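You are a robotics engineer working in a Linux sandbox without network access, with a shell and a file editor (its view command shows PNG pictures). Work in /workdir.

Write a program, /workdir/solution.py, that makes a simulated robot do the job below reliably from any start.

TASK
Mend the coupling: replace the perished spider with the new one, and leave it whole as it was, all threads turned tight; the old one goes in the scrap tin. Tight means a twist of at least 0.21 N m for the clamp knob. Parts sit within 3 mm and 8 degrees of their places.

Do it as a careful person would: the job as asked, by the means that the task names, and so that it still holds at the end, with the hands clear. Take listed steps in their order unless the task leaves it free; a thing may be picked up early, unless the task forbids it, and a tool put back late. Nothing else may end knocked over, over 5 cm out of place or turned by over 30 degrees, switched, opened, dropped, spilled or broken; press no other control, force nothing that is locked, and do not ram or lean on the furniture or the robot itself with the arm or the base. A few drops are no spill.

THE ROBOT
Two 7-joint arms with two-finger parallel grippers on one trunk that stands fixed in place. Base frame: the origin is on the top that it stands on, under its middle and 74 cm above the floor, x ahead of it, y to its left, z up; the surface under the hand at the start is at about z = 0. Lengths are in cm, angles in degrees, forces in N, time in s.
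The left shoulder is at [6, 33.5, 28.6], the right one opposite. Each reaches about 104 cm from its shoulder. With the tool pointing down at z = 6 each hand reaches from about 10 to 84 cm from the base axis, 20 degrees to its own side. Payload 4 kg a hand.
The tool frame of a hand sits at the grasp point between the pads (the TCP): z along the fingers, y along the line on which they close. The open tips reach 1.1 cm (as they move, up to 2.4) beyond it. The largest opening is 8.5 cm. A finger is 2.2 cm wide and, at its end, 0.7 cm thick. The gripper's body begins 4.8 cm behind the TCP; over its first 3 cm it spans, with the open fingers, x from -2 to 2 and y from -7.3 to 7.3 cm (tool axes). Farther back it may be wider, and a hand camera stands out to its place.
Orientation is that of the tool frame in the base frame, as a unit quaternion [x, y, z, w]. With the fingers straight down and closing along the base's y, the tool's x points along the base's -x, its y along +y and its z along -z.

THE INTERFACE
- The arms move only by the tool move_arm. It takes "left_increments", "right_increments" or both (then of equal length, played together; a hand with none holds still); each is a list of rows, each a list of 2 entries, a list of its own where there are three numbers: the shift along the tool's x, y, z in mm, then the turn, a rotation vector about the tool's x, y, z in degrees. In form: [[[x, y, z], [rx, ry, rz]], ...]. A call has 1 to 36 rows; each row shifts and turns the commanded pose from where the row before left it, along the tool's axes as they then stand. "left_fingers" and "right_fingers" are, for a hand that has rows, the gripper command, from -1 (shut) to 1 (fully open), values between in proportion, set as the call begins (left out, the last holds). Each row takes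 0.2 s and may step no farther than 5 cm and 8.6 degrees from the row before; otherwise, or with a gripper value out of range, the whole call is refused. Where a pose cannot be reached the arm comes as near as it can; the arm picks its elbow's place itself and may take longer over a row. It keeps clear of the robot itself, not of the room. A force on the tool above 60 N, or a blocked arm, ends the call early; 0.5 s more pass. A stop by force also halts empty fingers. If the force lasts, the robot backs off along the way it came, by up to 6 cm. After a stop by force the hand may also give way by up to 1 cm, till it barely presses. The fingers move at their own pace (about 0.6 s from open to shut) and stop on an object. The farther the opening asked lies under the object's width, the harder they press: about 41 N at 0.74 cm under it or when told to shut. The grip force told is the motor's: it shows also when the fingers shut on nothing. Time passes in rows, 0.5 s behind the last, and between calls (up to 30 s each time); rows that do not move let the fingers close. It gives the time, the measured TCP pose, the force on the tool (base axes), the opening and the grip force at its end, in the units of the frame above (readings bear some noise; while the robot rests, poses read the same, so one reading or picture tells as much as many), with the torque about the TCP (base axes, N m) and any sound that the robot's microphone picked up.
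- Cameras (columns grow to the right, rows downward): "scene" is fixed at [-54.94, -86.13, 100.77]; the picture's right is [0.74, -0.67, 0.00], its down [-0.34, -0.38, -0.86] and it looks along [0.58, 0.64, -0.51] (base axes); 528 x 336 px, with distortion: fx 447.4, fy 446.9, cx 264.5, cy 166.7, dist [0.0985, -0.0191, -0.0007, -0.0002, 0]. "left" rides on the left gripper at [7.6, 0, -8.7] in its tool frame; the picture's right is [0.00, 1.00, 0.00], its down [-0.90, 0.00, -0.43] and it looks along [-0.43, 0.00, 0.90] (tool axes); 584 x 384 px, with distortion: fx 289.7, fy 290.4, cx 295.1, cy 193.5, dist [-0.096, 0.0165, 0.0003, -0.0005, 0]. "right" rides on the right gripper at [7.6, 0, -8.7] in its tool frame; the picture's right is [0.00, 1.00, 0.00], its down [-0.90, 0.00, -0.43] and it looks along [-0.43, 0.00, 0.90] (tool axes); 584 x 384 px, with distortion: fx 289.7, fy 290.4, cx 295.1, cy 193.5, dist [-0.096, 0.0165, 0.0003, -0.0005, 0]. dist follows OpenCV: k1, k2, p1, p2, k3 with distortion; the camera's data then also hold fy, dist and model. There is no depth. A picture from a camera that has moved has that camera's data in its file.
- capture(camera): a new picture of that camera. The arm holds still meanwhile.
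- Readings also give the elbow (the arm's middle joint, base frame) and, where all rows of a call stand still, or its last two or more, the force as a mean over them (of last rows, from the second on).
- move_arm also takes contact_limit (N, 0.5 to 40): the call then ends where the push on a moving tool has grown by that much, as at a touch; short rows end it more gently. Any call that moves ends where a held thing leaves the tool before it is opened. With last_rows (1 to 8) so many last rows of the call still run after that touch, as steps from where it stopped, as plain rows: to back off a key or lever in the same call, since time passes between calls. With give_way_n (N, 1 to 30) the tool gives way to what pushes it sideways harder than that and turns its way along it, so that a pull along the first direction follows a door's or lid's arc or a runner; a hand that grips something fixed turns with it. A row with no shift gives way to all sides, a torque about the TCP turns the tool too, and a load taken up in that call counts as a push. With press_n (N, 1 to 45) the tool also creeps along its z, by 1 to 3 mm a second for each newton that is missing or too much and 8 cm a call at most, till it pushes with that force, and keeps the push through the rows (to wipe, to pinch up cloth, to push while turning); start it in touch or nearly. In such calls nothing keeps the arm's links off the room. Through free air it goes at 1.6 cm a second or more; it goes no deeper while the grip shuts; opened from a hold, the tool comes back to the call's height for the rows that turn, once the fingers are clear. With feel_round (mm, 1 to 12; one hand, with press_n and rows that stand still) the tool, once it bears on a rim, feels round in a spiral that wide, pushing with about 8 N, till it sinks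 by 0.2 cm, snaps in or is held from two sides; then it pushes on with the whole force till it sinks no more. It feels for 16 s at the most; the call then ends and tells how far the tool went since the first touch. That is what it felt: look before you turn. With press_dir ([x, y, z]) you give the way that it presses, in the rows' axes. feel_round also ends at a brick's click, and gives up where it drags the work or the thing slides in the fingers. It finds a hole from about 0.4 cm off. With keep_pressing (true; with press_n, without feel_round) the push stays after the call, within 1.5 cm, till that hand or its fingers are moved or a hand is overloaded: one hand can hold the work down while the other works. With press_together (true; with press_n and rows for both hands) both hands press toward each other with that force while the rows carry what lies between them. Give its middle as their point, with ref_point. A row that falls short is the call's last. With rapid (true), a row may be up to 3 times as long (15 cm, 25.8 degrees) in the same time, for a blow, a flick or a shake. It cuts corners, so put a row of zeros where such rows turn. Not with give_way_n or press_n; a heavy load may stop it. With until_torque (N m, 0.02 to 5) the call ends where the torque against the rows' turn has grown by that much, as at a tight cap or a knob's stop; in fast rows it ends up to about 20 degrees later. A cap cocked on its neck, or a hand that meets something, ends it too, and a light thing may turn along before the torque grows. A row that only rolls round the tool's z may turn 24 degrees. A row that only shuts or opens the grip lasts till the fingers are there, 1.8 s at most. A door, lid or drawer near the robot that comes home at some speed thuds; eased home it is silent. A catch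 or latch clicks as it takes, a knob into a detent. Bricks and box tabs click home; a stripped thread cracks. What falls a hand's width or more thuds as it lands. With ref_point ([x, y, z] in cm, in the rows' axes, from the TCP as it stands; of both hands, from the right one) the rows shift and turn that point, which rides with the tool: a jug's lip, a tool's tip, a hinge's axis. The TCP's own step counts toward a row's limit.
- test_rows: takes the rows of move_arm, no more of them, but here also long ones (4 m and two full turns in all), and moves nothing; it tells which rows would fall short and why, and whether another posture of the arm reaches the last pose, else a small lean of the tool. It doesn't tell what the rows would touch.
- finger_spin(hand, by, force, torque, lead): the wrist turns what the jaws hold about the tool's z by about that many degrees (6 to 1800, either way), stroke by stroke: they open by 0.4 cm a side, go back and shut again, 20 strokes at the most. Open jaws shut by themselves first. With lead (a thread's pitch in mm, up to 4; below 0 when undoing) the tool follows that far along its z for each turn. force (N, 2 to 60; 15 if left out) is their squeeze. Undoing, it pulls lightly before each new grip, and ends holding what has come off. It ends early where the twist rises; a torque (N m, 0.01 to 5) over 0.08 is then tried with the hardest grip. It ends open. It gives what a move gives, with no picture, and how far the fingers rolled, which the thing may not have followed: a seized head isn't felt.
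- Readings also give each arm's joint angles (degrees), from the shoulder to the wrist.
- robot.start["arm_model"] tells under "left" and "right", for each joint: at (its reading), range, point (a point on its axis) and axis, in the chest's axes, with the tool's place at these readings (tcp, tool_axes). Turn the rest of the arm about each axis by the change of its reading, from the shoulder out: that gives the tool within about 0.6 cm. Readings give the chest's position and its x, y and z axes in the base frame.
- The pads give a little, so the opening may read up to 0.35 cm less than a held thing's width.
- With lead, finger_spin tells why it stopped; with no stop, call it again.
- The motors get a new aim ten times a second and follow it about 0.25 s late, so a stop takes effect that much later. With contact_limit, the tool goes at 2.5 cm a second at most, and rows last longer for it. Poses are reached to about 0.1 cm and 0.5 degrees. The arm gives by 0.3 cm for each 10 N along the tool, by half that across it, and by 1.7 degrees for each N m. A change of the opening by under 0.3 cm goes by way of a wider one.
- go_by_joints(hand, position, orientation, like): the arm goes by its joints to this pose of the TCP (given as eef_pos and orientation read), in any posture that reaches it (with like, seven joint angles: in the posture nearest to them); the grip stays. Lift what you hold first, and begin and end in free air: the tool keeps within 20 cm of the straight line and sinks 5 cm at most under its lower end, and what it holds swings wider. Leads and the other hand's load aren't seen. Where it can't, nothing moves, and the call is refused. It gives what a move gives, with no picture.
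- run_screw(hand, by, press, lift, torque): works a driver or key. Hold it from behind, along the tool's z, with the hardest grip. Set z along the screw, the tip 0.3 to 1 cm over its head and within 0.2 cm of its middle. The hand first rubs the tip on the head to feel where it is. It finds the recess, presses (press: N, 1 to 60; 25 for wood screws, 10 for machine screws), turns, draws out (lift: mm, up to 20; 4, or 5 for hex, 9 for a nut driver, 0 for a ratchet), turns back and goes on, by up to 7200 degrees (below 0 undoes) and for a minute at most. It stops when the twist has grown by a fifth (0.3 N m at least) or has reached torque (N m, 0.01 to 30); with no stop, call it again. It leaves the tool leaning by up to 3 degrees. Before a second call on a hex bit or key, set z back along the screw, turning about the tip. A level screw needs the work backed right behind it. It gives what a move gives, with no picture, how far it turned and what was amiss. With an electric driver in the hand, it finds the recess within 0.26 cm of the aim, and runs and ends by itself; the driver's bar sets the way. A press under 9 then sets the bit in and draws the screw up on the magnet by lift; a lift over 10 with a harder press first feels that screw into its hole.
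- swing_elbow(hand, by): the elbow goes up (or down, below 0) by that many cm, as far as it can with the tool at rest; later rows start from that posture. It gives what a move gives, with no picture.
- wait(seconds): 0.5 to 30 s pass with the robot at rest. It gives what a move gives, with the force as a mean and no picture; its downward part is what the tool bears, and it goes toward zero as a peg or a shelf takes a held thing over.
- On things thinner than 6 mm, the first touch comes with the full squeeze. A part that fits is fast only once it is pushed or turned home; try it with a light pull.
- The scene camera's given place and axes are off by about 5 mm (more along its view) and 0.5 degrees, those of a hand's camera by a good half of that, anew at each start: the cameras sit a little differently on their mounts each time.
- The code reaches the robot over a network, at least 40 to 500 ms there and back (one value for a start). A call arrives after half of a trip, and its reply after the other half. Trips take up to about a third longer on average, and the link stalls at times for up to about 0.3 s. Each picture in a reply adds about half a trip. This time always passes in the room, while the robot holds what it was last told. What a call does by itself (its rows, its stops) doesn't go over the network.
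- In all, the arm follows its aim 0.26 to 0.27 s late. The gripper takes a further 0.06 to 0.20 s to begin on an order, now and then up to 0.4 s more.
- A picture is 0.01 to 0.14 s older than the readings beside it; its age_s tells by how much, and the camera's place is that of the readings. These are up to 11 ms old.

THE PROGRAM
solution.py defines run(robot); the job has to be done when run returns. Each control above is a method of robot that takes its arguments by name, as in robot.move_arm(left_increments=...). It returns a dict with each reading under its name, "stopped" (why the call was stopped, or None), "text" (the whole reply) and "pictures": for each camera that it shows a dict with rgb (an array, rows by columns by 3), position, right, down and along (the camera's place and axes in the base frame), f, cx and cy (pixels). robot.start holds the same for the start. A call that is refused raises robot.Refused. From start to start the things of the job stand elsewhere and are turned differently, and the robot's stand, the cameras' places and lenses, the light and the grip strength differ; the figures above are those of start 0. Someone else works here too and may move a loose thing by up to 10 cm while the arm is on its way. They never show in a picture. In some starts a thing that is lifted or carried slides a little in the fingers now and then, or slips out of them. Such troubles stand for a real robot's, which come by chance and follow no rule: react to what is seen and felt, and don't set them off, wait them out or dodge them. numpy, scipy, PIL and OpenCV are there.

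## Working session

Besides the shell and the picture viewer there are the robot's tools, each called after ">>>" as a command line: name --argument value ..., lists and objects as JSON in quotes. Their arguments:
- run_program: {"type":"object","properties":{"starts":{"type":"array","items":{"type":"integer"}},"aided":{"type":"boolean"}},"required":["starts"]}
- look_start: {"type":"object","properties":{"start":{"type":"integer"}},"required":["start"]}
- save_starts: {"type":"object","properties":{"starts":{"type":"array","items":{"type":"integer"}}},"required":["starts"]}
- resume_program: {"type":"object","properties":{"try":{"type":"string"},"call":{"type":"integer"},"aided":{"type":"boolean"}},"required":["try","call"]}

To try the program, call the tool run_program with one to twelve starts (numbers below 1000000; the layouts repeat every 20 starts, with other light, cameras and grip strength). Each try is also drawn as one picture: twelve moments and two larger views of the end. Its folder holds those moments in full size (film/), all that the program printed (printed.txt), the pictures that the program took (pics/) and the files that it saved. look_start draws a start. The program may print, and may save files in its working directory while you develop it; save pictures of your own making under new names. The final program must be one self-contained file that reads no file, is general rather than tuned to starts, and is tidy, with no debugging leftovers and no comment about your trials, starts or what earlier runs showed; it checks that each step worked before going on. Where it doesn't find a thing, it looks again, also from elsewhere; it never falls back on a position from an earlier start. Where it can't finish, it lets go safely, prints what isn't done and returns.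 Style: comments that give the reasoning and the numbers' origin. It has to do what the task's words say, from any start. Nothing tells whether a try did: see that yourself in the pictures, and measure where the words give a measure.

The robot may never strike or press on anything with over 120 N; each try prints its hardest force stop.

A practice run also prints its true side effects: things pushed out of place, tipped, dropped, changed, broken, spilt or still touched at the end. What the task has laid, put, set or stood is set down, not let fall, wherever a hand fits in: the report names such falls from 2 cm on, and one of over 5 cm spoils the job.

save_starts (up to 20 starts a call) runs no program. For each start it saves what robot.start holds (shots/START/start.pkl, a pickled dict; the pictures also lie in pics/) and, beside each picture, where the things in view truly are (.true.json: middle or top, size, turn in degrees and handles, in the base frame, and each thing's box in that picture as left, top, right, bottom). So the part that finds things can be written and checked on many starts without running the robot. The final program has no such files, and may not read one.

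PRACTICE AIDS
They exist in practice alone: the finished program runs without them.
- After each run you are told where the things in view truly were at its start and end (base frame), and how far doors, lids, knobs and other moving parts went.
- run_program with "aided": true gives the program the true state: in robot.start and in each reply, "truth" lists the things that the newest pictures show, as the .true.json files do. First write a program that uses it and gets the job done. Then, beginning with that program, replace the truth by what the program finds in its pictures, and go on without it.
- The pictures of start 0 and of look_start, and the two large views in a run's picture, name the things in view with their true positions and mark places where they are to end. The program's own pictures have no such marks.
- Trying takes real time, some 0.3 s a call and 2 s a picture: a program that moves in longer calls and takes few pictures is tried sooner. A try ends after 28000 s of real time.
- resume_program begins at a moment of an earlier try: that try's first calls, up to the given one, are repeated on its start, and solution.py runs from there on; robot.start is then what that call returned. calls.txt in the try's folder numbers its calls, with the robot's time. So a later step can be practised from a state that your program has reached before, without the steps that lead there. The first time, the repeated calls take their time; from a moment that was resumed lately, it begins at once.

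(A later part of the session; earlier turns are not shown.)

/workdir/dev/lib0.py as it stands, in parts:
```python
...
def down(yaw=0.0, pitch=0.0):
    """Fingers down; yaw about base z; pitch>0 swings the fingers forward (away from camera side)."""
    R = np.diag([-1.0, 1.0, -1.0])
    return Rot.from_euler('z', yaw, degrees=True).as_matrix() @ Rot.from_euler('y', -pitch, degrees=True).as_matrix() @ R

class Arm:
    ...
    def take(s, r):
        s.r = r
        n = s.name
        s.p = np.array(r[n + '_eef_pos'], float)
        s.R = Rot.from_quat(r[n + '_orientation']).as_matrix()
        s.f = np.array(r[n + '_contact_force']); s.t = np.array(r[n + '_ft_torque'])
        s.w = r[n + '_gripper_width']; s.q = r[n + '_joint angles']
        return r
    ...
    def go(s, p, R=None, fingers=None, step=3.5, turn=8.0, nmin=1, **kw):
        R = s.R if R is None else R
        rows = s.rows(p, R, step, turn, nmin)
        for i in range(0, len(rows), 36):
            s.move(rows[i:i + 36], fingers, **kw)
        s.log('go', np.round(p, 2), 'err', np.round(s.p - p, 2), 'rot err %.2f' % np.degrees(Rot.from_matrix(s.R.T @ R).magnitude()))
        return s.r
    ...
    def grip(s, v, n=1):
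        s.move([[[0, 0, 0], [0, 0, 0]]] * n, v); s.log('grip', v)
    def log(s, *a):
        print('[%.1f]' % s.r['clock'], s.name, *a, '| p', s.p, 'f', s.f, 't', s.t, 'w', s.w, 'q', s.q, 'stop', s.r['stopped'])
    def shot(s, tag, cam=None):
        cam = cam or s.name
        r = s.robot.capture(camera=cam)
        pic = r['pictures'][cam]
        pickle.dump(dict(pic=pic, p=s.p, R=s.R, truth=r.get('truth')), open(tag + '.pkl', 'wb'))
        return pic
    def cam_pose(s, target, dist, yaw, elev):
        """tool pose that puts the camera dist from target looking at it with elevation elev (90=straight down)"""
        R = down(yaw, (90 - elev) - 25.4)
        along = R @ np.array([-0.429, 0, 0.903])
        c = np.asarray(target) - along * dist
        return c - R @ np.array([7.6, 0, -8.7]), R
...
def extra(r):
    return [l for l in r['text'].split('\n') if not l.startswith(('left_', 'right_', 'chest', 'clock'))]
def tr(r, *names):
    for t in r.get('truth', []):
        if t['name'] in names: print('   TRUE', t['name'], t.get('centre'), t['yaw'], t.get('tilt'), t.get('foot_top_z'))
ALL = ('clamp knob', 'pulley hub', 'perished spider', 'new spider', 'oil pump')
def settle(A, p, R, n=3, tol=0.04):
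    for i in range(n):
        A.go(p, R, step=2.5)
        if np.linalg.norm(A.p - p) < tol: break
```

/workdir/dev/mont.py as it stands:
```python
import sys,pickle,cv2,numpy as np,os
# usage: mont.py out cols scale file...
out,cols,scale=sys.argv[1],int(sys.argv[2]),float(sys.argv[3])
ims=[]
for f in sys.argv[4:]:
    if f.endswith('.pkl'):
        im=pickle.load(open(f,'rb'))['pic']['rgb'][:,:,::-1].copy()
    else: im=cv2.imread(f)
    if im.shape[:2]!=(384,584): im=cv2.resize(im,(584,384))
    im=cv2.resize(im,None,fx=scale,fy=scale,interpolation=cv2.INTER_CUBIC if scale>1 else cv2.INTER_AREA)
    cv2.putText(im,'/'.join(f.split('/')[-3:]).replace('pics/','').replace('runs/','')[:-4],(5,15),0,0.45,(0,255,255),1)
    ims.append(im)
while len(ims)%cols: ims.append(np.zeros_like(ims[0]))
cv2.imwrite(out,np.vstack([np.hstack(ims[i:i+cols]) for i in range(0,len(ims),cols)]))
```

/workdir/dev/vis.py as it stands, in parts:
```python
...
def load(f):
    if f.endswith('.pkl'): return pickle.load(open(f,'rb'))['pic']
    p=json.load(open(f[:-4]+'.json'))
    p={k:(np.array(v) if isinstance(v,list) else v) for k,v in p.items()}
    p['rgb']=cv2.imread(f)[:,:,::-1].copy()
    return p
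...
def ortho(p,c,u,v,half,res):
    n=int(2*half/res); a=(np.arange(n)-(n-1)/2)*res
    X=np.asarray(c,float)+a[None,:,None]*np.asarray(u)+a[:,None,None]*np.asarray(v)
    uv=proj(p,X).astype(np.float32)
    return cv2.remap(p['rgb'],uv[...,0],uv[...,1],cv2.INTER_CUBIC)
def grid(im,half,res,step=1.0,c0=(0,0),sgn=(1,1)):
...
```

>>> run_program --starts '[0]' --aided true

```text
start 0: the program ran to its end; ended at 260 s after 27 calls; force stops 0; side effects: cpl knob is still touched; picture: runs/003_start0/film.png
truly, at the start (base frame, cm): new spider middle [21.8, 7.4, 2.1], turned 24.0 degrees; pulley hub middle [29.5, 29.0, 11.3], turned -90.0 degrees; clamp knob middle [29.5, 29.0, 14.6], turned -90.0 degrees; perished spider middle [29.5, 29.0, 9.9], turned -90.0 degrees; cpl scrap top [38.0, 9.0, 1.8], turned -90.0 degrees; lid middle [62.5, -8.0, 17.3], turned -90.0 degrees; spray can middle [62.5, -8.0, 8.9], turned -90.0 degrees; scrap tin middle [38.0, 9.0, 2.8], turned -90.0 degrees; coupling leaflet middle [56.7, 23.5, 13.3], turned -91.0 degrees; oil pump middle [29.5, 29.0, 7.8], turned -90.0 degrees; coupling board middle [29.5, 29.0, 1.3], turned -90.0 degrees; ear defenders middle [56.5, -24.0, 4.1], turned -110.0 degrees
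truly, at the end (base frame, cm): new spider middle [21.8, 7.4, 2.1], turned 24.0 degrees; pulley hub middle [29.5, 29.0, 11.4], turned -90.0 degrees; clamp knob middle [29.6, 29.1, 15.9], turned -88.0 degrees; perished spider middle [29.5, 29.0, 9.9], turned -90.0 degrees; cpl scrap top [38.0, 9.0, 1.8], turned -90.0 degrees; oil pump middle [29.5, 29.0, 7.8], turned -90.0 degrees; coupling board middle [29.5, 29.0, 1.3], turned -90.0 degrees; scrap tin middle [38.0, 9.0, 2.8], turned -90.0 degrees; lid middle [62.5, -8.0, 17.3], turned -90.0 degrees; coupling leaflet middle [56.7, 23.5, 13.3], turned -91.0 degrees; spray can middle [62.5, -8.0, 8.9], turned -90.0 degrees; ear defenders middle [56.5, -24.0, 4.1], turned -110.0 degrees
.48 29.01 16.55] f [-0.3  0.  -0.6] t [ 0.02 -0.01  0.  ] w 4.52 q [9.0, 3.2, 1.3, 134.1, -1.9, 42.4, -36.4] stop None
   TRUE new spider [21.8, 7.4, 2.1] 24.0 0 [1.4, 2.8]
   TRUE pulley hub [29.5, 29.0, 11.4] -90.0 0 [9.3, 13.4]
   TRUE clamp knob [29.5, 29.0, 14.8] -90.0 0 [13.6, 16.0]
   TRUE perished spider [29.5, 29.0, 9.9] -90.0 0 [9.2, 10.6]
   TRUE oil pump [29.5, 29.0, 7.8] -90.0 0 [1.4, 14.2]
[133.1] left spin ['fingers rolled: -360.0', 'strokes: 4'] 0.1 [179.    0.4  30.1] | p [29.56 29.05 16.63] f [ 0.5 -0.2  0.5] t [0.   0.03 0.  ] w 4.52 q [6.8, 3.2, -1.1, 133.9, -1.4, 42.6, -37.0] stop None
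   TRUE new spider [21.8, 7.4, 2.1] 24.0 0 [1.4, 2.8]
   TRUE pulley hub [29.5, 29.0, 11.4] -90.0 0 [9.3, 13.4]
   TRUE clamp knob [29.5, 29.0, 15.0] -89.0 0 [13.8, 16.2]
   TRUE perished spider [29.5, 29.0, 9.9] -90.0 0 [9.2, 10.6]
   TRUE oil pump [29.5, 29.0, 7.8] -90.0 0 [1.4, 14.2]
[176.3] left spin ['fingers rolled: -360.0', 'strokes: 4'] 0.1 [179.3   0.3  30.3] | p [29.5  29.02 16.78] f [-0.5  0.1 -0.4] t [ 0.02  0.   -0.03] w 4.52 q [6.2, 2.9, -2.2, 133.7, -1.0, 43.0, -38.0] stop None
   TRUE new spider [21.8, 7.4, 2.1] 24.0 0 [1.4, 2.8]
   TRUE pulley hub [29.5, 29.0, 11.4] -90.0 0 [9.3, 13.4]
   TRUE clamp knob [29.5, 29.0, 15.1] -89.0 0 [13.9, 16.3]
   TRUE perished spider [29.5, 29.0, 9.9] -90.0 0 [9.2, 10.6]
   TRUE oil pump [29.5, 29.0, 7.8] -90.0 0 [1.4, 14.2]
[219.5] left spin ['fingers rolled: -360.0', 'strokes: 4'] 0.0 [1.792e+02 1.000e-01 3.040e+01] | p [29.54 29.05 16.93] f [0.7 0.4 0.1] t [0.01 0.   0.03] w 4.52 q [5.8, 2.7, -2.7, 133.6, -0.8, 43.2, -38.3] stop None
   TRUE new spider [21.8, 7.4, 2.1] 24.0 0 [1.4, 2.8]
   TRUE pulley hub [29.5, 29.0, 11.4] -90.0 0 [9.3, 13.4]
   TRUE clamp knob [29.5, 29.0, 15.2] -88.0 0 [14.0, 16.4]
   TRUE perished spider [29.5, 29.0, 9.9] -90.0 0 [9.2, 10.6]
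   TRUE oil pump [29.5, 29.0, 7.8] -90.0 0 [1.4, 14.2]
[259.3] left spin ['fingers rolled: -360.0', 'strokes: 4', 'stopped: it has come off its thread and is still held'] 41.1 [179.1   0.   30.3] | p [29.56 29.14 17.65] f [-0.4 -0.1  0.7] t [-0.02  0.    0.01] w 3.06 q [4.9, 1.6, -3.1, 132.9, -1.0, 44.8, -37.7] stop it has come off its thread and is still held
   TRUE new spider [21.8, 7.4, 2.1] 24.0 0 [1.4, 2.8]
   TRUE pulley hub [29.5, 29.0, 11.4] -90.0 0 [9.3, 13.4]
   TRUE clamp knob [29.6, 29.1, 15.9] -88.0 1 [14.7, 17.1]
   TRUE perished spider [29.5, 29.0, 9.9] -90.0 0 [9.2, 10.6]
   TRUE oil pump [29.5, 29.0, 7.8] -90.0 0 [1.4, 14.2]
```

```bash
cd /workdir && d=$(ls -d runs/* | tail -1); echo $d; cut -c1-700 $d/printed.txt; cat $d/calls.txt | tr '\n' ';'
```

```text
runs/003_start0
[3.0] left go [29.5 29.  26. ] err [0.03 0.04 0.03] rot err 0.16 | p [29.53 29.04 26.03] f [ 0.  -0.5  1. ] t [ 0.04 -0.04 -0.02] w 5.12 q [15.5, -6.3, 5.4, 121.6, 0.9, 64.8, -100.5] stop None
[5.2] left go [29.5 29.  21. ] err [-0.17 -0.12 -0.08] rot err 0.12 | p [29.33 28.88 20.92] f [-0.5  0.2  0.4] t [-0.02 -0.02  0.02] w 5.12 q [18.5, -2.3, 8.4, 128.9, 0.6, 53.4, -40.4] stop None
[6.1] left go [29.5 29.  19. ] err [0.19 0.07 0.12] rot err 0.26 | p [29.69 29.07 19.12] f [-0.7 -0.5 -0.5] t [-0.02  0.    0.02] w 5.12 q [17.8, 0.0, 8.9, 131.0, -0.2, 48.9, -38.9] stop None
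[6.9] left go [29.5 29.  19. ] err [-0.04 -0.07 -0.02] rot err 0.47 | p [29.46 28.93 18.98] f [-0.3  0.  -0.5] t [-0.02 -0.01 -0.02] w 5.12 q [18.2, 0.1, 8.5, 131.2, 0.1, 48.9, -39.4] stop None
[7.7] left go [29.5 29.  19. ] err [ 0.05  0.03 -0.01] rot err 0.20 | p [29.55 29.03 18.99] f [-0.9 -0.5  0.1] t [0.04 0.01 0.01] w 5.12 q [18.0, 0.2, 8.7, 131.1, 0.1, 48.9, -39.6] stop None
[8.9] left go [29.5 29.  16.2] err [ 0.01  0.   -0.06] rot err 0.29 | p [29.51 29.   16.14] f [0.6 0.  0.7] t [ 0.03 -0.01 -0.02] w 5.12 q [17.5, 3.6, 8.8, 134.7, -1.1, 41.5, -38.0] stop None
[9.8] left go [29.5 29.  16.2] err [ 0.    0.   -0.02] rot err 0.26 | p [29.5  29.   16.18] f [0.  0.3 0.7] t [-0.02  0.01  0.01] w 5.12 q [17.7, 3.8, 8.7, 134.4, -0.7, 42.0, -38.6] stop None
[50.4] left spin ['fingers rolled: -360.0', 'strokes: 4'] 0.1 [179.8   0.4  29.8] | p [29.47 28.98 16.45] f [ 0.8 -0.4 -0.3] t [-0.03  0.01  0.02] w 4.52 q [12.3, 3.5, 3.6, 134.0, -0.9, 42.6, -37.8] stop None
   TRUE new spider [21.8, 7.4, 2.1] 24.0 0 [1.4, 2.8]
   TRUE pulley hub [29.5, 29.0, 11.4] -90.0 0 [9.3, 13.4]
   TRUE clamp knob [29.5, 29.0, 14.7] -90.0 0 [13.5, 15.9]
   TRUE perished spider [29.5, 29.0, 9.9] -90.0 0 [9.2, 10.6]
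   TRUE oil pump [29.5, 29.0, 7.8] -90.0 0 [1.4, 14.2]
[91.2] left spin ['fingers rolled: -360.0', 'strokes: 4'] 0.1 [178.8   0.5  30. ] | p [29.48 29.01 16.55] f [-0.3  0.  -0.6] t [ 0.02 -0.01  0.  ] w 4.52 q [9.0, 3.2, 1.3, 134.1, -1.9, 42.4, -36.4] stop None
   TRUE new spider [21.8, 7.4, 2.1] 24.0 0 [1.4, 2.8]
   TRUE pulley hub [29.5, 29.0, 11.4] -90.0 0 [9.3, 13.4]
   TRUE clamp knob [29.5, 29.0, 14.8] -90.0 0 [13.6, 16.0]
   TRUE perished spider [29.5, 29.0, 9.9] -90.0 0 [9.2, 10.6]
   TRUE oil pump [29.5, 29.0, 7.8] -90.0 0 [1.4, 14.2]
[133.1] left spin ['fingers rolled: -360.0', 'strokes: 4'] 0.1 [179.    0.4  30.1] | p [29.56 29.05 16.63] f [ 0.5 -0.2  0.5] t [0.   0.03 0.  ] w 4.52 q [6.8, 3.2, -1.1, 133.9, -1.4, 42.6, -37.0] stop None
   TRUE new spider [21.8, 7.4, 2.1] 24.0 0 [1.4, 2.8]
   TRUE pulley hub [29.5, 29.0, 11.4] -90.0 0 [9.3, 13.4]
   TRUE clamp knob [29.5, 29.0, 15.0] -89.0 0 [13.8, 16.2]
   TRUE perished spider [29.5, 29.0, 9.9] -90.0 0 [9.2, 10.6]
   TRUE oil pump [29.5, 29.0, 7.8] -90.0 0 [1.4, 14.2]
[176.3] left spin ['fingers rolled: -360.0', 'strokes: 4'] 0.1 [179.3   0.3  30.3] | p [29.5  29.02 16.78] f [-0.5  0.1 -0.4] t [ 0.02  0.   -0.03] w 4.52 q [6.2, 2.9, -2.2, 133.7, -1.0, 43.0, -38.0] stop None
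   TRUE new spider [21.8, 7.4, 2.1] 24.0 0 [1.4, 2.8]
   TRUE pulley hub [29.5, 29.0, 11.4] -90.0 0 [9.3, 13.4]
   TRUE clamp knob [29.5, 29.0, 15.1] -89.0 0 [13.9, 16.3]
   TRUE perished spider [29.5, 29.0, 9.9] -90.0 0 [9.2, 10.6]
   TRUE oil pump [29.5, 29.0, 7.8] -90.0 0 [1.4, 14.2]
[219.5] left spin ['fingers rolled: -360.0', 'strokes: 4'] 0.0 [1.792e+02 1.000e-01 3.040e+01] | p [29.54 29.05 16.93] f [0.7 0.4 0.1] t [0.01 0.   0.03] w 4.52 q [5.8, 2.7, -2.7, 133.6, -0.8, 43.2, -38.3] stop None
   TRUE new spider [21.8, 7.4, 2.1] 24.0 0 [1.4, 2.8]
   TRUE pulley hub [29.5, 29.0, 11.4] -90.0 0 [9.3, 13.4]
   TRUE clamp knob [29.5, 29.0, 15.2] -88.0 0 [14.0, 16.4]
   TRUE perished spider [29.5, 29.0, 9.9] -90.0 0 [9.2, 10.6]
   TRUE oil pump [29.5, 29.0, 7.8] -90.0 0 [1.4, 14.2]
[259.3] left spin ['fingers rolled: -360.0', 'strokes: 4', 'stopped: it has come off its thread and is still held'] 41.1 [179.1   0.   30.3] | p [29.56 29.14 17.65] f [-0.4 -0.1  0.7] t [-0.02  0.    0.01] w 3.06 q [4.9, 1.6, -3.1, 132.9, -1.0, 44.8, -37.7] stop it has come off its thread and is still held
   TRUE new spider [21.8, 7.4, 2.1] 24.0 0 [1.4, 2.8]
   TRUE pulley hub [29.5, 29.0, 11.4] -90.0 0 [9.3, 13.4]
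   TRUE clamp knob [29.6, 29.1, 15.9] -88.0 1 [14.7, 17.1]
   TRUE perished spider [29.5, 29.0, 9.9] -90.0 0 [9.2, 10.6]
   TRUE oil pump [29.5, 29.0, 7.8] -90.0 0 [1.4, 14.2]
1 3.0 s move_arm;2 5.2 s move_arm;3 6.1 s move_arm;4 6.9 s move_arm;5 7.7 s move_arm;6 7.8 s capture;7 8.9 s move_arm;8 9.8 s move_arm;9 9.9 s capture;10 50.4 s finger_spin;11 50.6 s capture;12 50.7 s capture;13 91.2 s finger_spin;14 91.3 s capture;15 91.5 s capture;16 133.1 s finger_spin;17 133.2 s capture;18 133.4 s capture;19 176.3 s finger_spin;20 176.4 s capture;21 176.6 s capture;22 219.5 s finger_spin;23 219.6 s capture;24 219.8 s capture;25 259.3 s finger_spin;26 259.4 s capture;27 259.6 s capture;
```

```bash
cd /workdir && cat > dev/e3.py <<'EOF'
def run(robot):
    L = Arm(robot, 'left')
    R = down(-150)
    def S(): tr(robot.capture(camera='scene'), *ALL)
    L.shot('k0')
    L.go(L.p + [0, 0, 4], R); L.shot('k1')
    L.go([33, 42, 21.5], R)
    L.go([33, 42, 5.5], R); L.shot('k2')
    r = L.go([33, 42, 3.5], R, contact_limit=3, nmin=12); print(extra(r)); S()
    L.grip(0.2, 3); L.shot('k3')
    L.go(L.p + [0, 0, 4], R); L.shot('k4'); S()
    L.go([33, 42, 20], R, fingers=1)
    L.go([29.5, 29, 20], R); L.shot('h0')
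    settle(L, [29.5, 29, 13.3], R); L.shot('h1')
    L.grip(-1); L.shot('h2'); S()
    r = L.go(L.p + [0, 0, 2], R, nmin=8); print(extra(r)); L.shot('h3'); S()
    r = L.go(L.p + [0, 0, 5], R, nmin=8); print(extra(r)); L.shot('h4'); S()
    L.take(robot.wait(seconds=1)); L.log('wait')
    Rr = Arm(robot, 'right')
    Rr.go([30, 5, 30], down(70))
    for tag, (d, yaw, el) in dict(b1=(19, 70, 30), b2=(19, 70, 10)).items():
        p, R = Rr.cam_pose([29.5, 29, 13], d + 2, yaw, el)
        Rr.go(p, R); Rr.shot(tag)
    Rr.go([30, 5, 30], down(70))
    R = down(-150)
    L.go([33, 52, 21], R)
    L.go([33, 52, 6.5], R)
    r = L.go([33, 52, 4.5], R, contact_limit=3, nmin=12); print(extra(r)); S()
    L.grip(1, 3); L.shot('h5')
    L.go(L.p + [0, 0, 5], R); L.shot('h6')
    L.go([33, 52, 20], R)
    L.go([29.5, 29, 20], R); L.shot('p0')
    L.go([29.5, 29, 15], R); L.shot('p1')
    L.go(np.array([29.5, 29, 18]) - R @ [6, 0, 0], R); L.shot('p2'); S()
EOF
cat dev/lib0.py dev/e3.py > solution.py
```

```text
(no output)
```

>>> resume_program --try "003_start0" --call 27 --aided true

```text
start 0: the program ran to its end; ended at 311 s after 52 calls; force stops 0; side effects: none; picture: runs/004_start0/film.png
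truly, at the start (base frame, cm): new spider middle [21.8, 7.4, 2.1], turned 24.0 degrees; pulley hub middle [29.5, 29.0, 11.3], turned -90.0 degrees; clamp knob middle [29.5, 29.0, 14.6], turned -90.0 degrees; perished spider middle [29.5, 29.0, 9.9], turned -90.0 degrees; cpl scrap top [38.0, 9.0, 1.8], turned -90.0 degrees; lid middle [62.5, -8.0, 17.3], turned -90.0 degrees; spray can middle [62.5, -8.0, 8.9], turned -90.0 degrees; scrap tin middle [38.0, 9.0, 2.8], turned -90.0 degrees; coupling leaflet middle [56.7, 23.5, 13.3], turned -91.0 degrees; oil pump middle [29.5, 29.0, 7.8], turned -90.0 degrees; coupling board middle [29.5, 29.0, 1.3], turned -90.0 degrees; ear defenders middle [56.5, -24.0, 4.1], turned -110.0 degrees
truly, at the end (base frame, cm): new spider middle [21.8, 7.4, 2.1], turned 24.0 degrees; pulley hub middle [33.0, 51.9, 3.5], turned -90.0 degrees; clamp knob middle [33.0, 42.0, 2.6], turned -89.0 degrees; perished spider middle [29.5, 29.0, 9.9], turned -90.0 degrees; cpl scrap top [38.0, 9.0, 1.8], turned -90.0 degrees; oil pump middle [29.5, 29.0, 7.8], turned -90.0 degrees; coupling board middle [29.5, 29.0, 1.3], turned -90.0 degrees; scrap tin middle [38.0, 9.0, 2.8], turned -90.0 degrees; coupling leaflet middle [56.7, 23.5, 13.3], turned -91.0 degrees; lid middle [62.5, -8.0, 17.3], turned -90.0 degrees; spray can middle [62.5, -8.0, 8.9], turned -90.0 degrees; ear defenders middle [56.5, -24.0, 4.1], turned -110.0 degrees
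0.1] stop None
[300.0] left go [33.  52.   6.5] err [ 0.04 -0.1   0.21] rot err 0.23 | p [33.04 51.9   6.71] f [ 0.   1.  -0.8] t [-0.03 -0.02 -0.01] w 5.61 q [-24.4, 27.5, 13.9, 127.3, -14.0, 26.5, 19.4] stop None
[302.3] left go [33.  52.   4.5] err [ 0.01 -0.1   1.  ] rot err 0.23 | p [33.01 51.9   5.5 ] f [ 0.3  0.  -0.8] t [ 0.03 -0.03 -0.01] w 5.61 q [-25.4, 29.3, 12.8, 127.9, -14.9, 24.1, 20.3] stop stopped in row 8 (left hand): the force on the tool changed by as much as was asked; the commanded pose now lies on the row's line, as far along as the tool got
["left joints allow a turn about the tool's z of: [240.0, -250.0]", "stopped in row 8 (left hand): the force on the tool changed by as much as was asked; the commanded pose now lies on the row's line, as far along as the tool got"]
   TRUE new spider [21.8, 7.4, 2.1] 24.0 0 [1.4, 2.8]
   TRUE pulley hub [33.1, 52.0, 3.5] -90.0 0 [1.4, 5.6]
   TRUE clamp knob [33.0, 42.0, 2.6] -89.0 0 [1.4, 3.8]
   TRUE perished spider [29.5, 29.0, 9.9] -90.0 0 [9.2, 10.6]
   TRUE oil pump [29.5, 29.0, 7.8] -90.0 0 [1.4, 14.2]
[304.1] left grip 1 | p [33.01 51.9   5.46] f [-0.1 -0.2  0. ] t [0.03 0.01 0.  ] w 8.52 q [-25.5, 29.4, 12.7, 127.9, -14.9, 24.0, 20.3] stop None
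[305.3] left go [33.01 51.9  10.46] err [ 0.03 -0.04 -0.02] rot err 0.36 | p [33.04 51.86 10.44] f [-0.4  0.   0.1] t [ 0.03 -0.04  0.02] w 8.52 q [-22.7, 22.1, 16.2, 125.0, -11.2, 34.3, 17.1] stop None
[306.6] left go [33 52 20] err [ 0.03 -0.05 -0.02] rot err 0.26 | p [33.03 51.95 19.98] f [-1.3  0.1 -1.1] t [-0.03 -0.01  0.  ] w 8.52 q [-18.8, 10.9, 19.1, 116.8, -4.2, 53.0, 10.1] stop None
[308.7] left go [29.5 29.  20. ] err [-0.09  0.24  0.19] rot err 0.36 | p [29.41 29.24 20.19] f [0.2 0.3 1. ] t [-0.03 -0.01  0.01] w 8.52 q [7.1, -1.2, -1.5, 129.6, -0.2, 51.7, -38.2] stop None
[309.9] left go [29.5 29.  15. ] err [-0.04  0.01 -0.17] rot err 0.36 | p [29.46 29.01 14.83] f [-0.4 -0.1 -0.3] t [0.   0.05 0.04] w 8.52 q [7.3, 6.0, -1.7, 135.7, -0.3, 38.5, -38.9] stop None
[311.1] left go [24.3 26.  18. ] err [ 0.04 -0.12  0.06] rot err 0.60 | p [24.34 25.88 18.06] f [ 0.1  0.3 -0.1] t [-0.01  0.   -0.01] w 8.52 q [13.4, -4.6, -7.4, 137.7, -0.4, 46.4, -50.6] stop None
   TRUE new spider [21.8, 7.4, 2.1] 24.0 0 [1.4, 2.8]
   TRUE pulley hub [33.0, 51.9, 3.5] -90.0 0 [1.4, 5.5]
   TRUE clamp knob [33.0, 42.0, 2.6] -89.0 0 [1.4, 3.8]
   TRUE perished spider [29.5, 29.0, 9.9] -90.0 0 [9.2, 10.6]
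   TRUE oil pump [29.5, 29.0, 7.8] -90.0 0 [1.4, 14.2]
```

```bash
cd /workdir; d=$(ls -d runs/* | tail -1); echo $d; grep -v 'oil pump\|new spider' $d/printed.txt | cut -c1-220 | head -70; python3 dev/mont.py tmp/a.png 3 1 $d/{k1,k3,h2,h4,b1,b2,p0,p1,p2}.pkl
```

```text
runs/004_start0
[258.9] left go [29.47 28.99 21.42] err [-0.06  0.11  0.09] rot err 0.17 | p [29.41 29.1  21.51] f [ 0.9 -0.2  1.4] t [-0.01 -0.02 -0.01] w 3.08 q [5.3, -2.5, -3.6, 127.8, -0.3, 54.7, -38.9] stop None
[261.2] left go [33.  42.  21.5] err [ 0.14 -0.07 -0.06] rot err 0.27 | p [33.14 41.93 21.44] f [ 0.3 -0.3 -0.8] t [-0.02  0.01 -0.01] w 3.08 q [-8.5, 3.7, 10.7, 121.6, -0.9, 54.7, -10.5] stop None
[262.9] left go [33.  42.   5.5] err [-0.17 -0.01 -0.12] rot err 0.41 | p [32.83 41.99  5.38] f [-0.2  0.7  1. ] t [-0.01 -0.01  0.02] w 3.08 q [-13.6, 26.3, 6.5, 136.1, -8.8, 17.9, -2.0] stop None
[265.6] left go [33.  42.   3.5] err [-0.04 -0.08  0.66] rot err 0.42 | p [32.96 41.92  4.16] f [-0.4  0.5  0.7] t [-0.02 -0.02  0.01] w 3.03 q [-15.2, 28.6, 4.8, 136.5, -9.9, 14.9, -1.2] stop stopped in row 10 (left han
["left joints allow a turn about the tool's z of: [260.0, -240.0]", "stopped in row 10 (left hand): the force on the tool changed by as much as was asked; the commanded pose now lies on the row's line, as far along as th
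   TRUE pulley hub [29.5, 29.0, 11.4] -90.0 0 [9.3, 13.4]
   TRUE clamp knob [33.0, 41.9, 2.6] -89.0 0 [1.4, 3.8]
   TRUE perished spider [29.5, 29.0, 9.9] -90.0 0 [9.2, 10.6]
[268.2] left grip 0.2 | p [33.02 42.05  4.13] f [ 0.4  0.  -0.2] t [ 0.02 -0.01  0.01] w 5.13 q [-15.4, 28.7, 4.8, 136.4, -9.9, 15.0, -1.1] stop None
[269.4] left go [33.02 42.05  8.13] err [-0.04  0.05  0.05] rot err 0.36 | p [32.98 42.1   8.18] f [-0.2  0.7  0.3] t [-0.03  0.01  0.02] w 5.13 q [-11.9, 21.4, 8.5, 134.2, -7.1, 24.7, -3.4] stop None
   TRUE pulley hub [29.5, 29.0, 11.4] -90.0 0 [9.3, 13.4]
   TRUE clamp knob [33.0, 42.0, 2.6] -89.0 0 [1.4, 3.8]
   TRUE perished spider [29.5, 29.0, 9.9] -90.0 0 [9.2, 10.6]
[271.1] left go [33 42 20] err [ 0.07 -0.19 -0.11] rot err 0.29 | p [33.07 41.81 19.89] f [ 0.7 -0.3  0.1] t [-0.03  0.02  0.06] w 8.53 q [-7.9, 5.1, 11.3, 123.6, -1.4, 51.4, -10.1] stop None
[272.6] left go [29.5 29.  20. ] err [-0.04  0.16  0.11] rot err 0.31 | p [29.46 29.16 20.11] f [-0.6  0.5 -0.2] t [ 0.06  0.02 -0.01] w 8.53 q [7.0, -1.0, -2.1, 129.5, 0.2, 51.5, -39.0] stop None
[274.0] left go [29.5 29.  13.3] err [0.05 0.07 0.01] rot err 0.31 | p [29.55 29.07 13.31] f [ 0.4 -0.1  0.8] t [ 0.01  0.   -0.01] w 8.53 q [7.2, 8.6, -2.1, 137.0, 0.4, 34.6, -39.4] stop None
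[274.8] left go [29.5 29.  13.3] err [-0.04 -0.01 -0.12] rot err 0.35 | p [29.46 28.99 13.18] f [-0.7 -0.6  0.4] t [ 0.   -0.02 -0.02] w 8.53 q [7.4, 8.7, -2.0, 137.3, 0.4, 34.3, -40.1] stop None
[275.6] left go [29.5 29.  13.3] err [-0.06 -0.07  0.01] rot err 0.37 | p [29.44 28.93 13.31] f [-0.5 -0.2  1.3] t [ 0.03 -0.01  0.02] w 8.53 q [7.6, 8.2, -2.2, 137.6, 0.6, 33.9, -40.2] stop None
[277.6] left grip -1 | p [29.46 28.93 13.33] f [ 0.   0.3 -0.6] t [0.01 0.   0.02] w 5.61 q [7.7, 8.2, -2.1, 137.5, 0.6, 34.1, -40.4] stop None
   TRUE pulley hub [29.5, 29.0, 11.4] -90.0 0 [9.3, 13.4]
   TRUE clamp knob [33.0, 42.0, 2.6] -89.0 0 [1.4, 3.8]
   TRUE perished spider [29.5, 29.0, 9.9] -90.0 0 [9.2, 10.6]
[280.1] left go [29.46 28.93 15.33] err [ 0.04 -0.02  0.07] rot err 0.34 | p [29.5  28.91 15.4 ] f [-0.4  0.1 -1. ] t [ 0.   -0.02 -0.01] w 5.61 q [7.6, 4.9, -2.2, 135.3, 0.4, 39.5, -40.1] stop None
["left joints allow a turn about the tool's z of: [220.0, -140.0]"]
   TRUE pulley hub [29.5, 28.9, 13.4] -90.0 0 [11.4, 15.5]
   TRUE clamp knob [33.0, 42.0, 2.6] -89.0 0 [1.4, 3.8]
   TRUE perished spider [29.5, 29.0, 9.9] -90.0 0 [9.2, 10.6]
[282.6] left go [29.5  28.91 20.4 ] err [-0.05 -0.07 -0.03] rot err 0.36 | p [29.45 28.84 20.37] f [-0.3 -0.6 -1.5] t [ 0.01  0.   -0.01] w 5.61 q [7.2, -1.3, -2.1, 129.3, -0.5, 52.0, -39.0] stop None
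["left joints allow a turn about the tool's z of: [210.0, -130.0]"]
   TRUE pulley hub [29.5, 28.9, 18.4] -90.0 0 [16.3, 20.5]
   TRUE clamp knob [33.0, 42.0, 2.6] -89.0 0 [1.4, 3.8]
   TRUE perished spider [29.5, 29.0, 9.9] -90.0 0 [9.2, 10.6]
[284.6] left wait | p [29.45 28.84 20.35] f [ 1.   0.7 -1.3] t [ 0.01 -0.01  0.02] w 5.61 q [7.2, -1.3, -2.1, 129.3, -0.5, 52.0, -39.0] stop None
[287.1] right go [30  5 30] err [ 0.08 -0.11  0.02] rot err 0.26 | p [30.08  4.89 30.02] f [ 0.4 -0.8  0. ] t [-0.02  0.    0.  ] w 8.52 q [27.7, 26.4, -46.9, 82.3, 19.6, 79.5, 174.9] stop None
[288.9] right go [27.11 22.43 20.65] err [-0.02  0.14  0.06] rot err 0.30 | p [27.09 22.57 20.71] f [ 0.3  0.  -0.4] t [ 0.01 -0.01 -0.04] w 8.52 q [45.4, 29.6, -33.2, 104.0, 47.4, 21.4, 139.6] stop None
[291.5] right go [26.36 20.37 17.8 ] err [ 0.06 -0.08 -0.12] rot err 0.13 | p [26.42 20.29 17.68] f [ 0.6 -0.7 -1.4] t [ 0.16 -0.02  0.02] w 8.52 q [98.9, 35.0, 42.4, 131.0, 29.7, -41.0, 141.9] stop None
[296.2] right go [30  5 30] err [-0.22 -0.03 -0.06] rot err 0.37 | p [29.78  4.97 29.94] f [ 0.7  0.9 -0.2] t [0.04 0.02 0.01] w 8.52 q [99.5, 29.1, 66.9, 85.6, 153.1, -82.5, 38.0] stop None
[298.4] left go [33 52 21] err [-0.14  0.13 -0.03] rot err 0.23 | p [32.86 52.13 20.97] f [-0.1  0.6 -1.7] t [0.04 0.02 0.01] w 5.61 q [-18.4, 9.9, 19.8, 115.8, -3.8, 55.0, 10.1] stop None
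[300.0] left go [33.  52.   6.5] err [ 0.04 -0.1   0.21] rot err 0.23 | p [33.04 51.9   6.71] f [ 0.   1.  -0.8] t [-0.03 -0.02 -0.01] w 5.61 q [-24.4, 27.5, 13.9, 127.3, -14.0, 26.5, 19.4] stop None
[302.3] left go [33.  52.   4.5] err [ 0.01 -0.1   1.  ] rot err 0.23 | p [33.01 51.9   5.5 ] f [ 0.3  0.  -0.8] t [ 0.03 -0.03 -0.01] w 5.61 q [-25.4, 29.3, 12.8, 127.9, -14.9, 24.1, 20.3] stop stopped in row 8 (left ha
["left joints allow a turn about the tool's z of: [240.0, -250.0]", "stopped in row 8 (left hand): the force on the tool changed by as much as was asked; the commanded pose now lies on the row's line, as far along as the
   TRUE pulley hub [33.1, 52.0, 3.5] -90.0 0 [1.4, 5.6]
   TRUE clamp knob [33.0, 42.0, 2.6] -89.0 0 [1.4, 3.8]
   TRUE perished spider [29.5, 29.0, 9.9] -90.0 0 [9.2, 10.6]
[304.1] left grip 1 | p [33.01 51.9   5.46] f [-0.1 -0.2  0. ] t [0.03 0.01 0.  ] w 8.52 q [-25.5, 29.4, 12.7, 127.9, -14.9, 24.0, 20.3] stop None
[305.3] left go [33.01 51.9  10.46] err [ 0.03 -0.04 -0.02] rot err 0.36 | p [33.04 51.86 10.44] f [-0.4  0.   0.1] t [ 0.03 -0.04  0.02] w 8.52 q [-22.7, 22.1, 16.2, 125.0, -11.2, 34.3, 17.1] stop None
[306.6] left go [33 52 20] err [ 0.03 -0.05 -0.02] rot err 0.26 | p [33.03 51.95 19.98] f [-1.3  0.1 -1.1] t [-0.03 -0.01  0.  ] w 8.52 q [-18.8, 10.9, 19.1, 116.8, -4.2, 53.0, 10.1] stop None
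[308.7] left go [29.5 29.  20. ] err [-0.09  0.24  0.19] rot err 0.36 | p [29.41 29.24 20.19] f [0.2 0.3 1. ] t [-0.03 -0.01  0.01] w 8.52 q [7.1, -1.2, -1.5, 129.6, -0.2, 51.7, -38.2] stop None
[309.9] left go [29.5 29.  15. ] err [-0.04  0.01 -0.17] rot err 0.36 | p [29.46 29.01 14.83] f [-0.4 -0.1 -0.3] t [0.   0.05 0.04] w 8.52 q [7.3, 6.0, -1.7, 135.7, -0.3, 38.5, -38.9] stop None
[311.1] left go [24.3 26.  18. ] err [ 0.04 -0.12  0.06] rot err 0.60 | p [24.34 25.88 18.06] f [ 0.1  0.3 -0.1] t [-0.01  0.   -0.01] w 8.52 q [13.4, -4.6, -7.4, 137.7, -0.4, 46.4, -50.6] stop None
   TRUE pulley hub [33.0, 51.9, 3.5] -90.0 0 [1.4, 5.5]
   TRUE clamp knob [33.0, 42.0, 2.6] -89.0 0 [1.4, 3.8]
   TRUE perished spider [29.5, 29.0, 9.9] -90.0 0 [9.2, 10.6]
```

View /workdir/tmp/a.png

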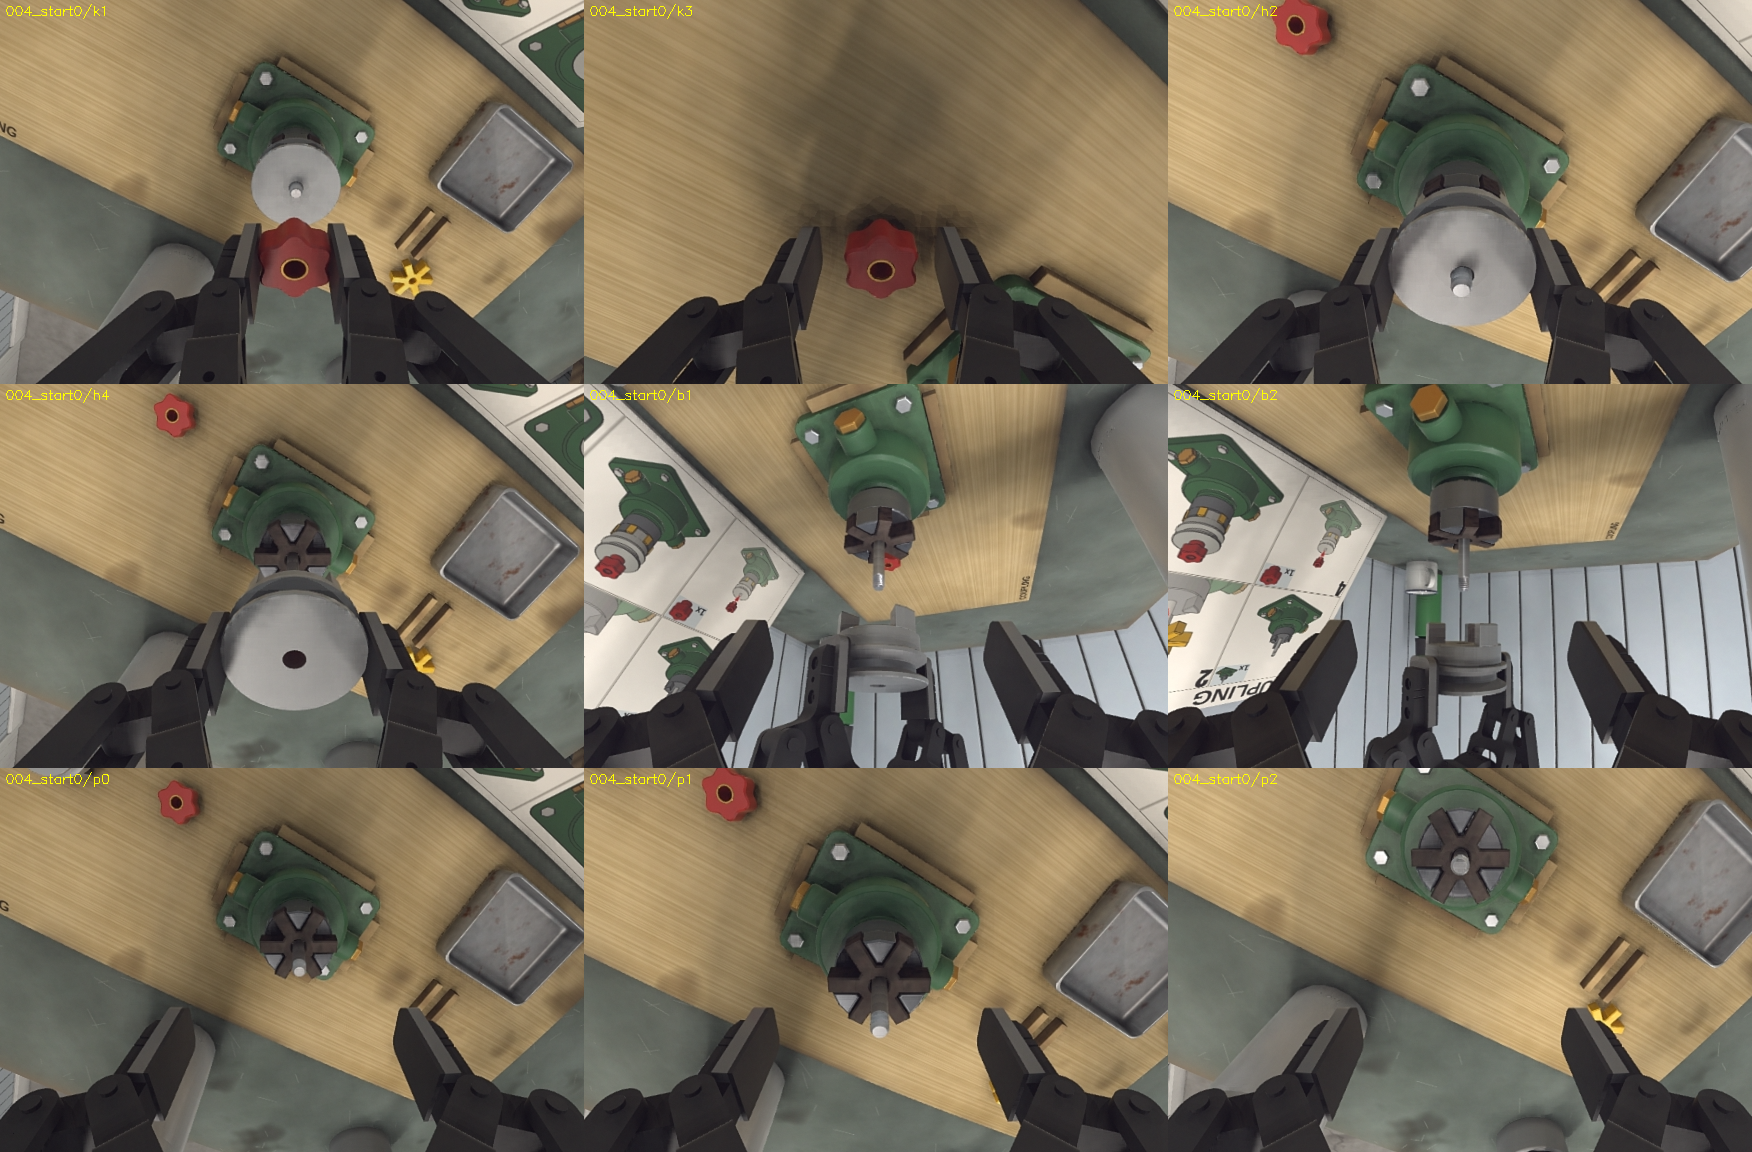

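```bash
cd /workdir && for d in runs/002* runs/003* runs/004*; do echo $d; stat -c '%y %n' $d/solution.py $d/*.pkl $d/film.png | sort | cut -c12-19,36- | sed 's#runs/[0-9a-z_]*/##' | tr '\n' ';'; echo; done
python3 -c "
import sys; sys.path.insert(0,'dev')
from vis import *
p=load('runs/004_start0/b2.pkl'); print(p['position'])
u=-np.array(p['right']); u[2]=0
a=grid(ortho(p,[29.5,29,14],u,[0,0,-1],6,0.015),6,0.015,1,(0,14),(1,-1))
p=load('runs/004_start0/p1.pkl')
b=grid(ortho(p,[29.5,29,10.6],[1,0,0],[0,-1,0],4,0.01),4,0.01,1,(0,0),(1,-1))
cv2.imwrite('tmp/a.png',np.hstack([a,b]))
"
```

```text
runs/002_start0
00:00:00 film.png;17:40:15 solution.py;17:40:23 a0.pkl;17:40:26 a1.pkl;17:40:30 a2.pkl;17:40:33 a3.pkl;17:40:37 a4.pkl;17:40:46 b0.pkl;17:40:50 b1.pkl;17:40:54 b2.pkl;17:41:03 c0.pkl;17:41:07 c1.pkl;
runs/003_start0
00:00:00 film.png;17:43:16 solution.py;17:43:30 a0.pkl;17:43:34 a1.pkl;17:45:55 s0.pkl;17:48:13 s1.pkl;17:50:10 s2.pkl;17:51:51 s3.pkl;17:53:27 s4.pkl;17:55:08 s5.pkl;
runs/004_start0
00:00:00 film.png;17:56:45 solution.py;18:08:32 k0.pkl;18:08:36 k1.pkl;18:08:45 k2.pkl;18:08:59 k3.pkl;18:09:02 k4.pkl;18:09:08 h0.pkl;18:09:14 h1.pkl;18:09:19 h2.pkl;18:09:29 h3.pkl;18:09:37 h4.pkl;18:09:51 b1.pkl;18:09:58 b2.pkl;18:10:26 h5.pkl;18:10:29 h6.pkl;18:10:35 p0.pkl;18:10:38 p1.pkl;18:10:42 p2.pkl;
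[22.51  9.53 16.47]
```

View /workdir/tmp/a.png

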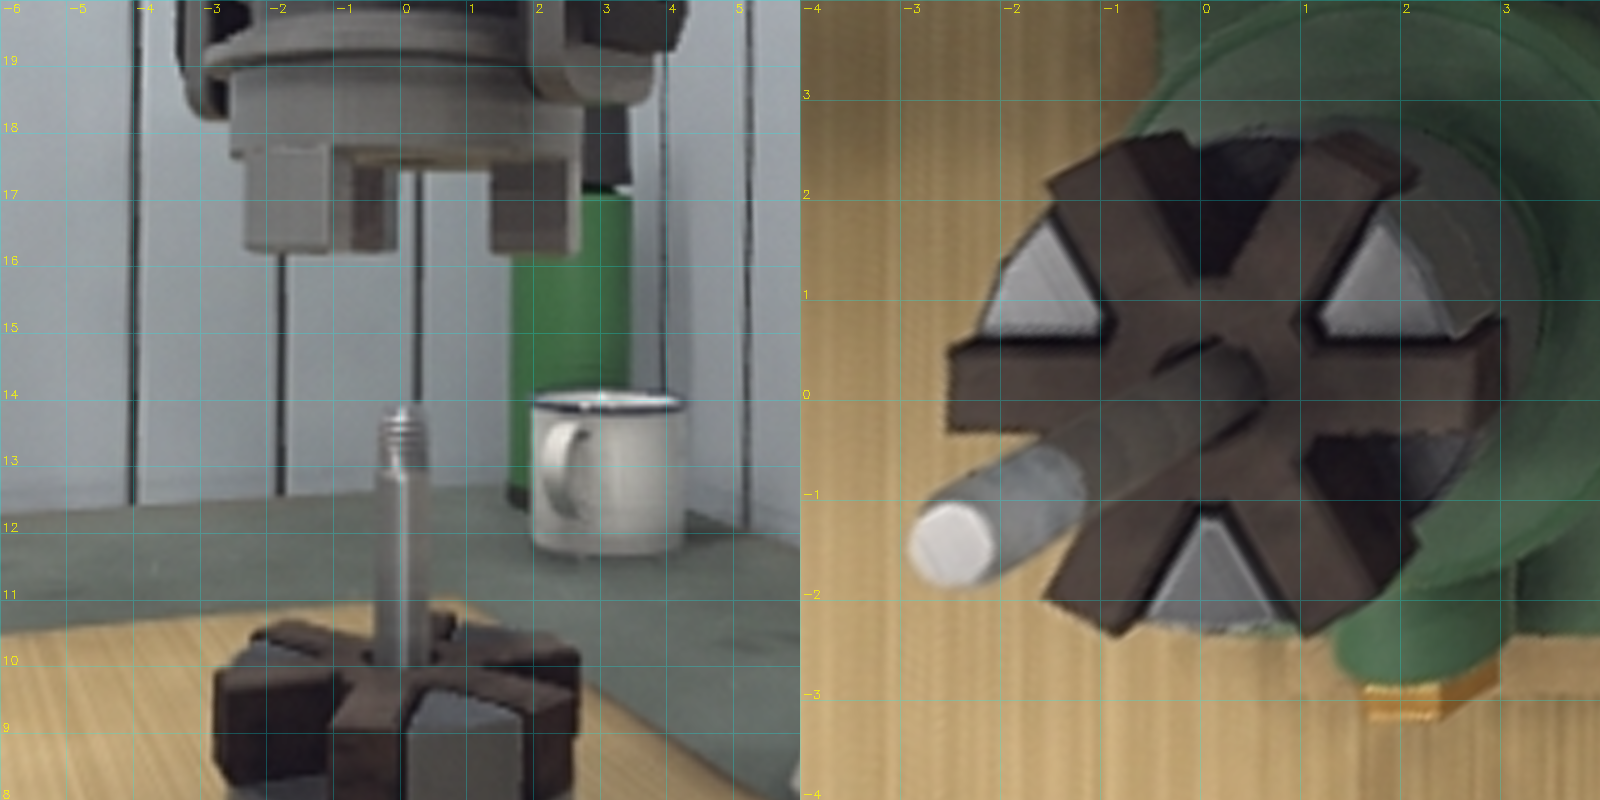

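```bash
cd /workdir && python3 -c "
import sys; sys.path.insert(0,'dev')
from vis import *
ims=[]
for f in ['002_start0/a0','002_start0/a3','002_start0/b0']:
    p=load('runs/%s.pkl'%f)
    ims.append(grid(ortho(p,[29.5,29,2.5],[1,0,0],[0,-1,0],8,0.03),8,0.03,1,(0,0),(1,-1)))
r1=np.hstack(ims); ims=[]
for f in ['002_start0/a2','003_start0/a1','002_start0/b0']:
    p=load('runs/%s.pkl'%f)
    ims.append(grid(ortho(p,[29.5,29,15.8],[1,0,0],[0,-1,0],2.4,0.009),2.4,0.009,1,(0,0),(1,-1)))
cv2.imwrite('tmp/a.png',np.vstack([r1,np.hstack(ims)]))
"
```

```text
(no output)
```

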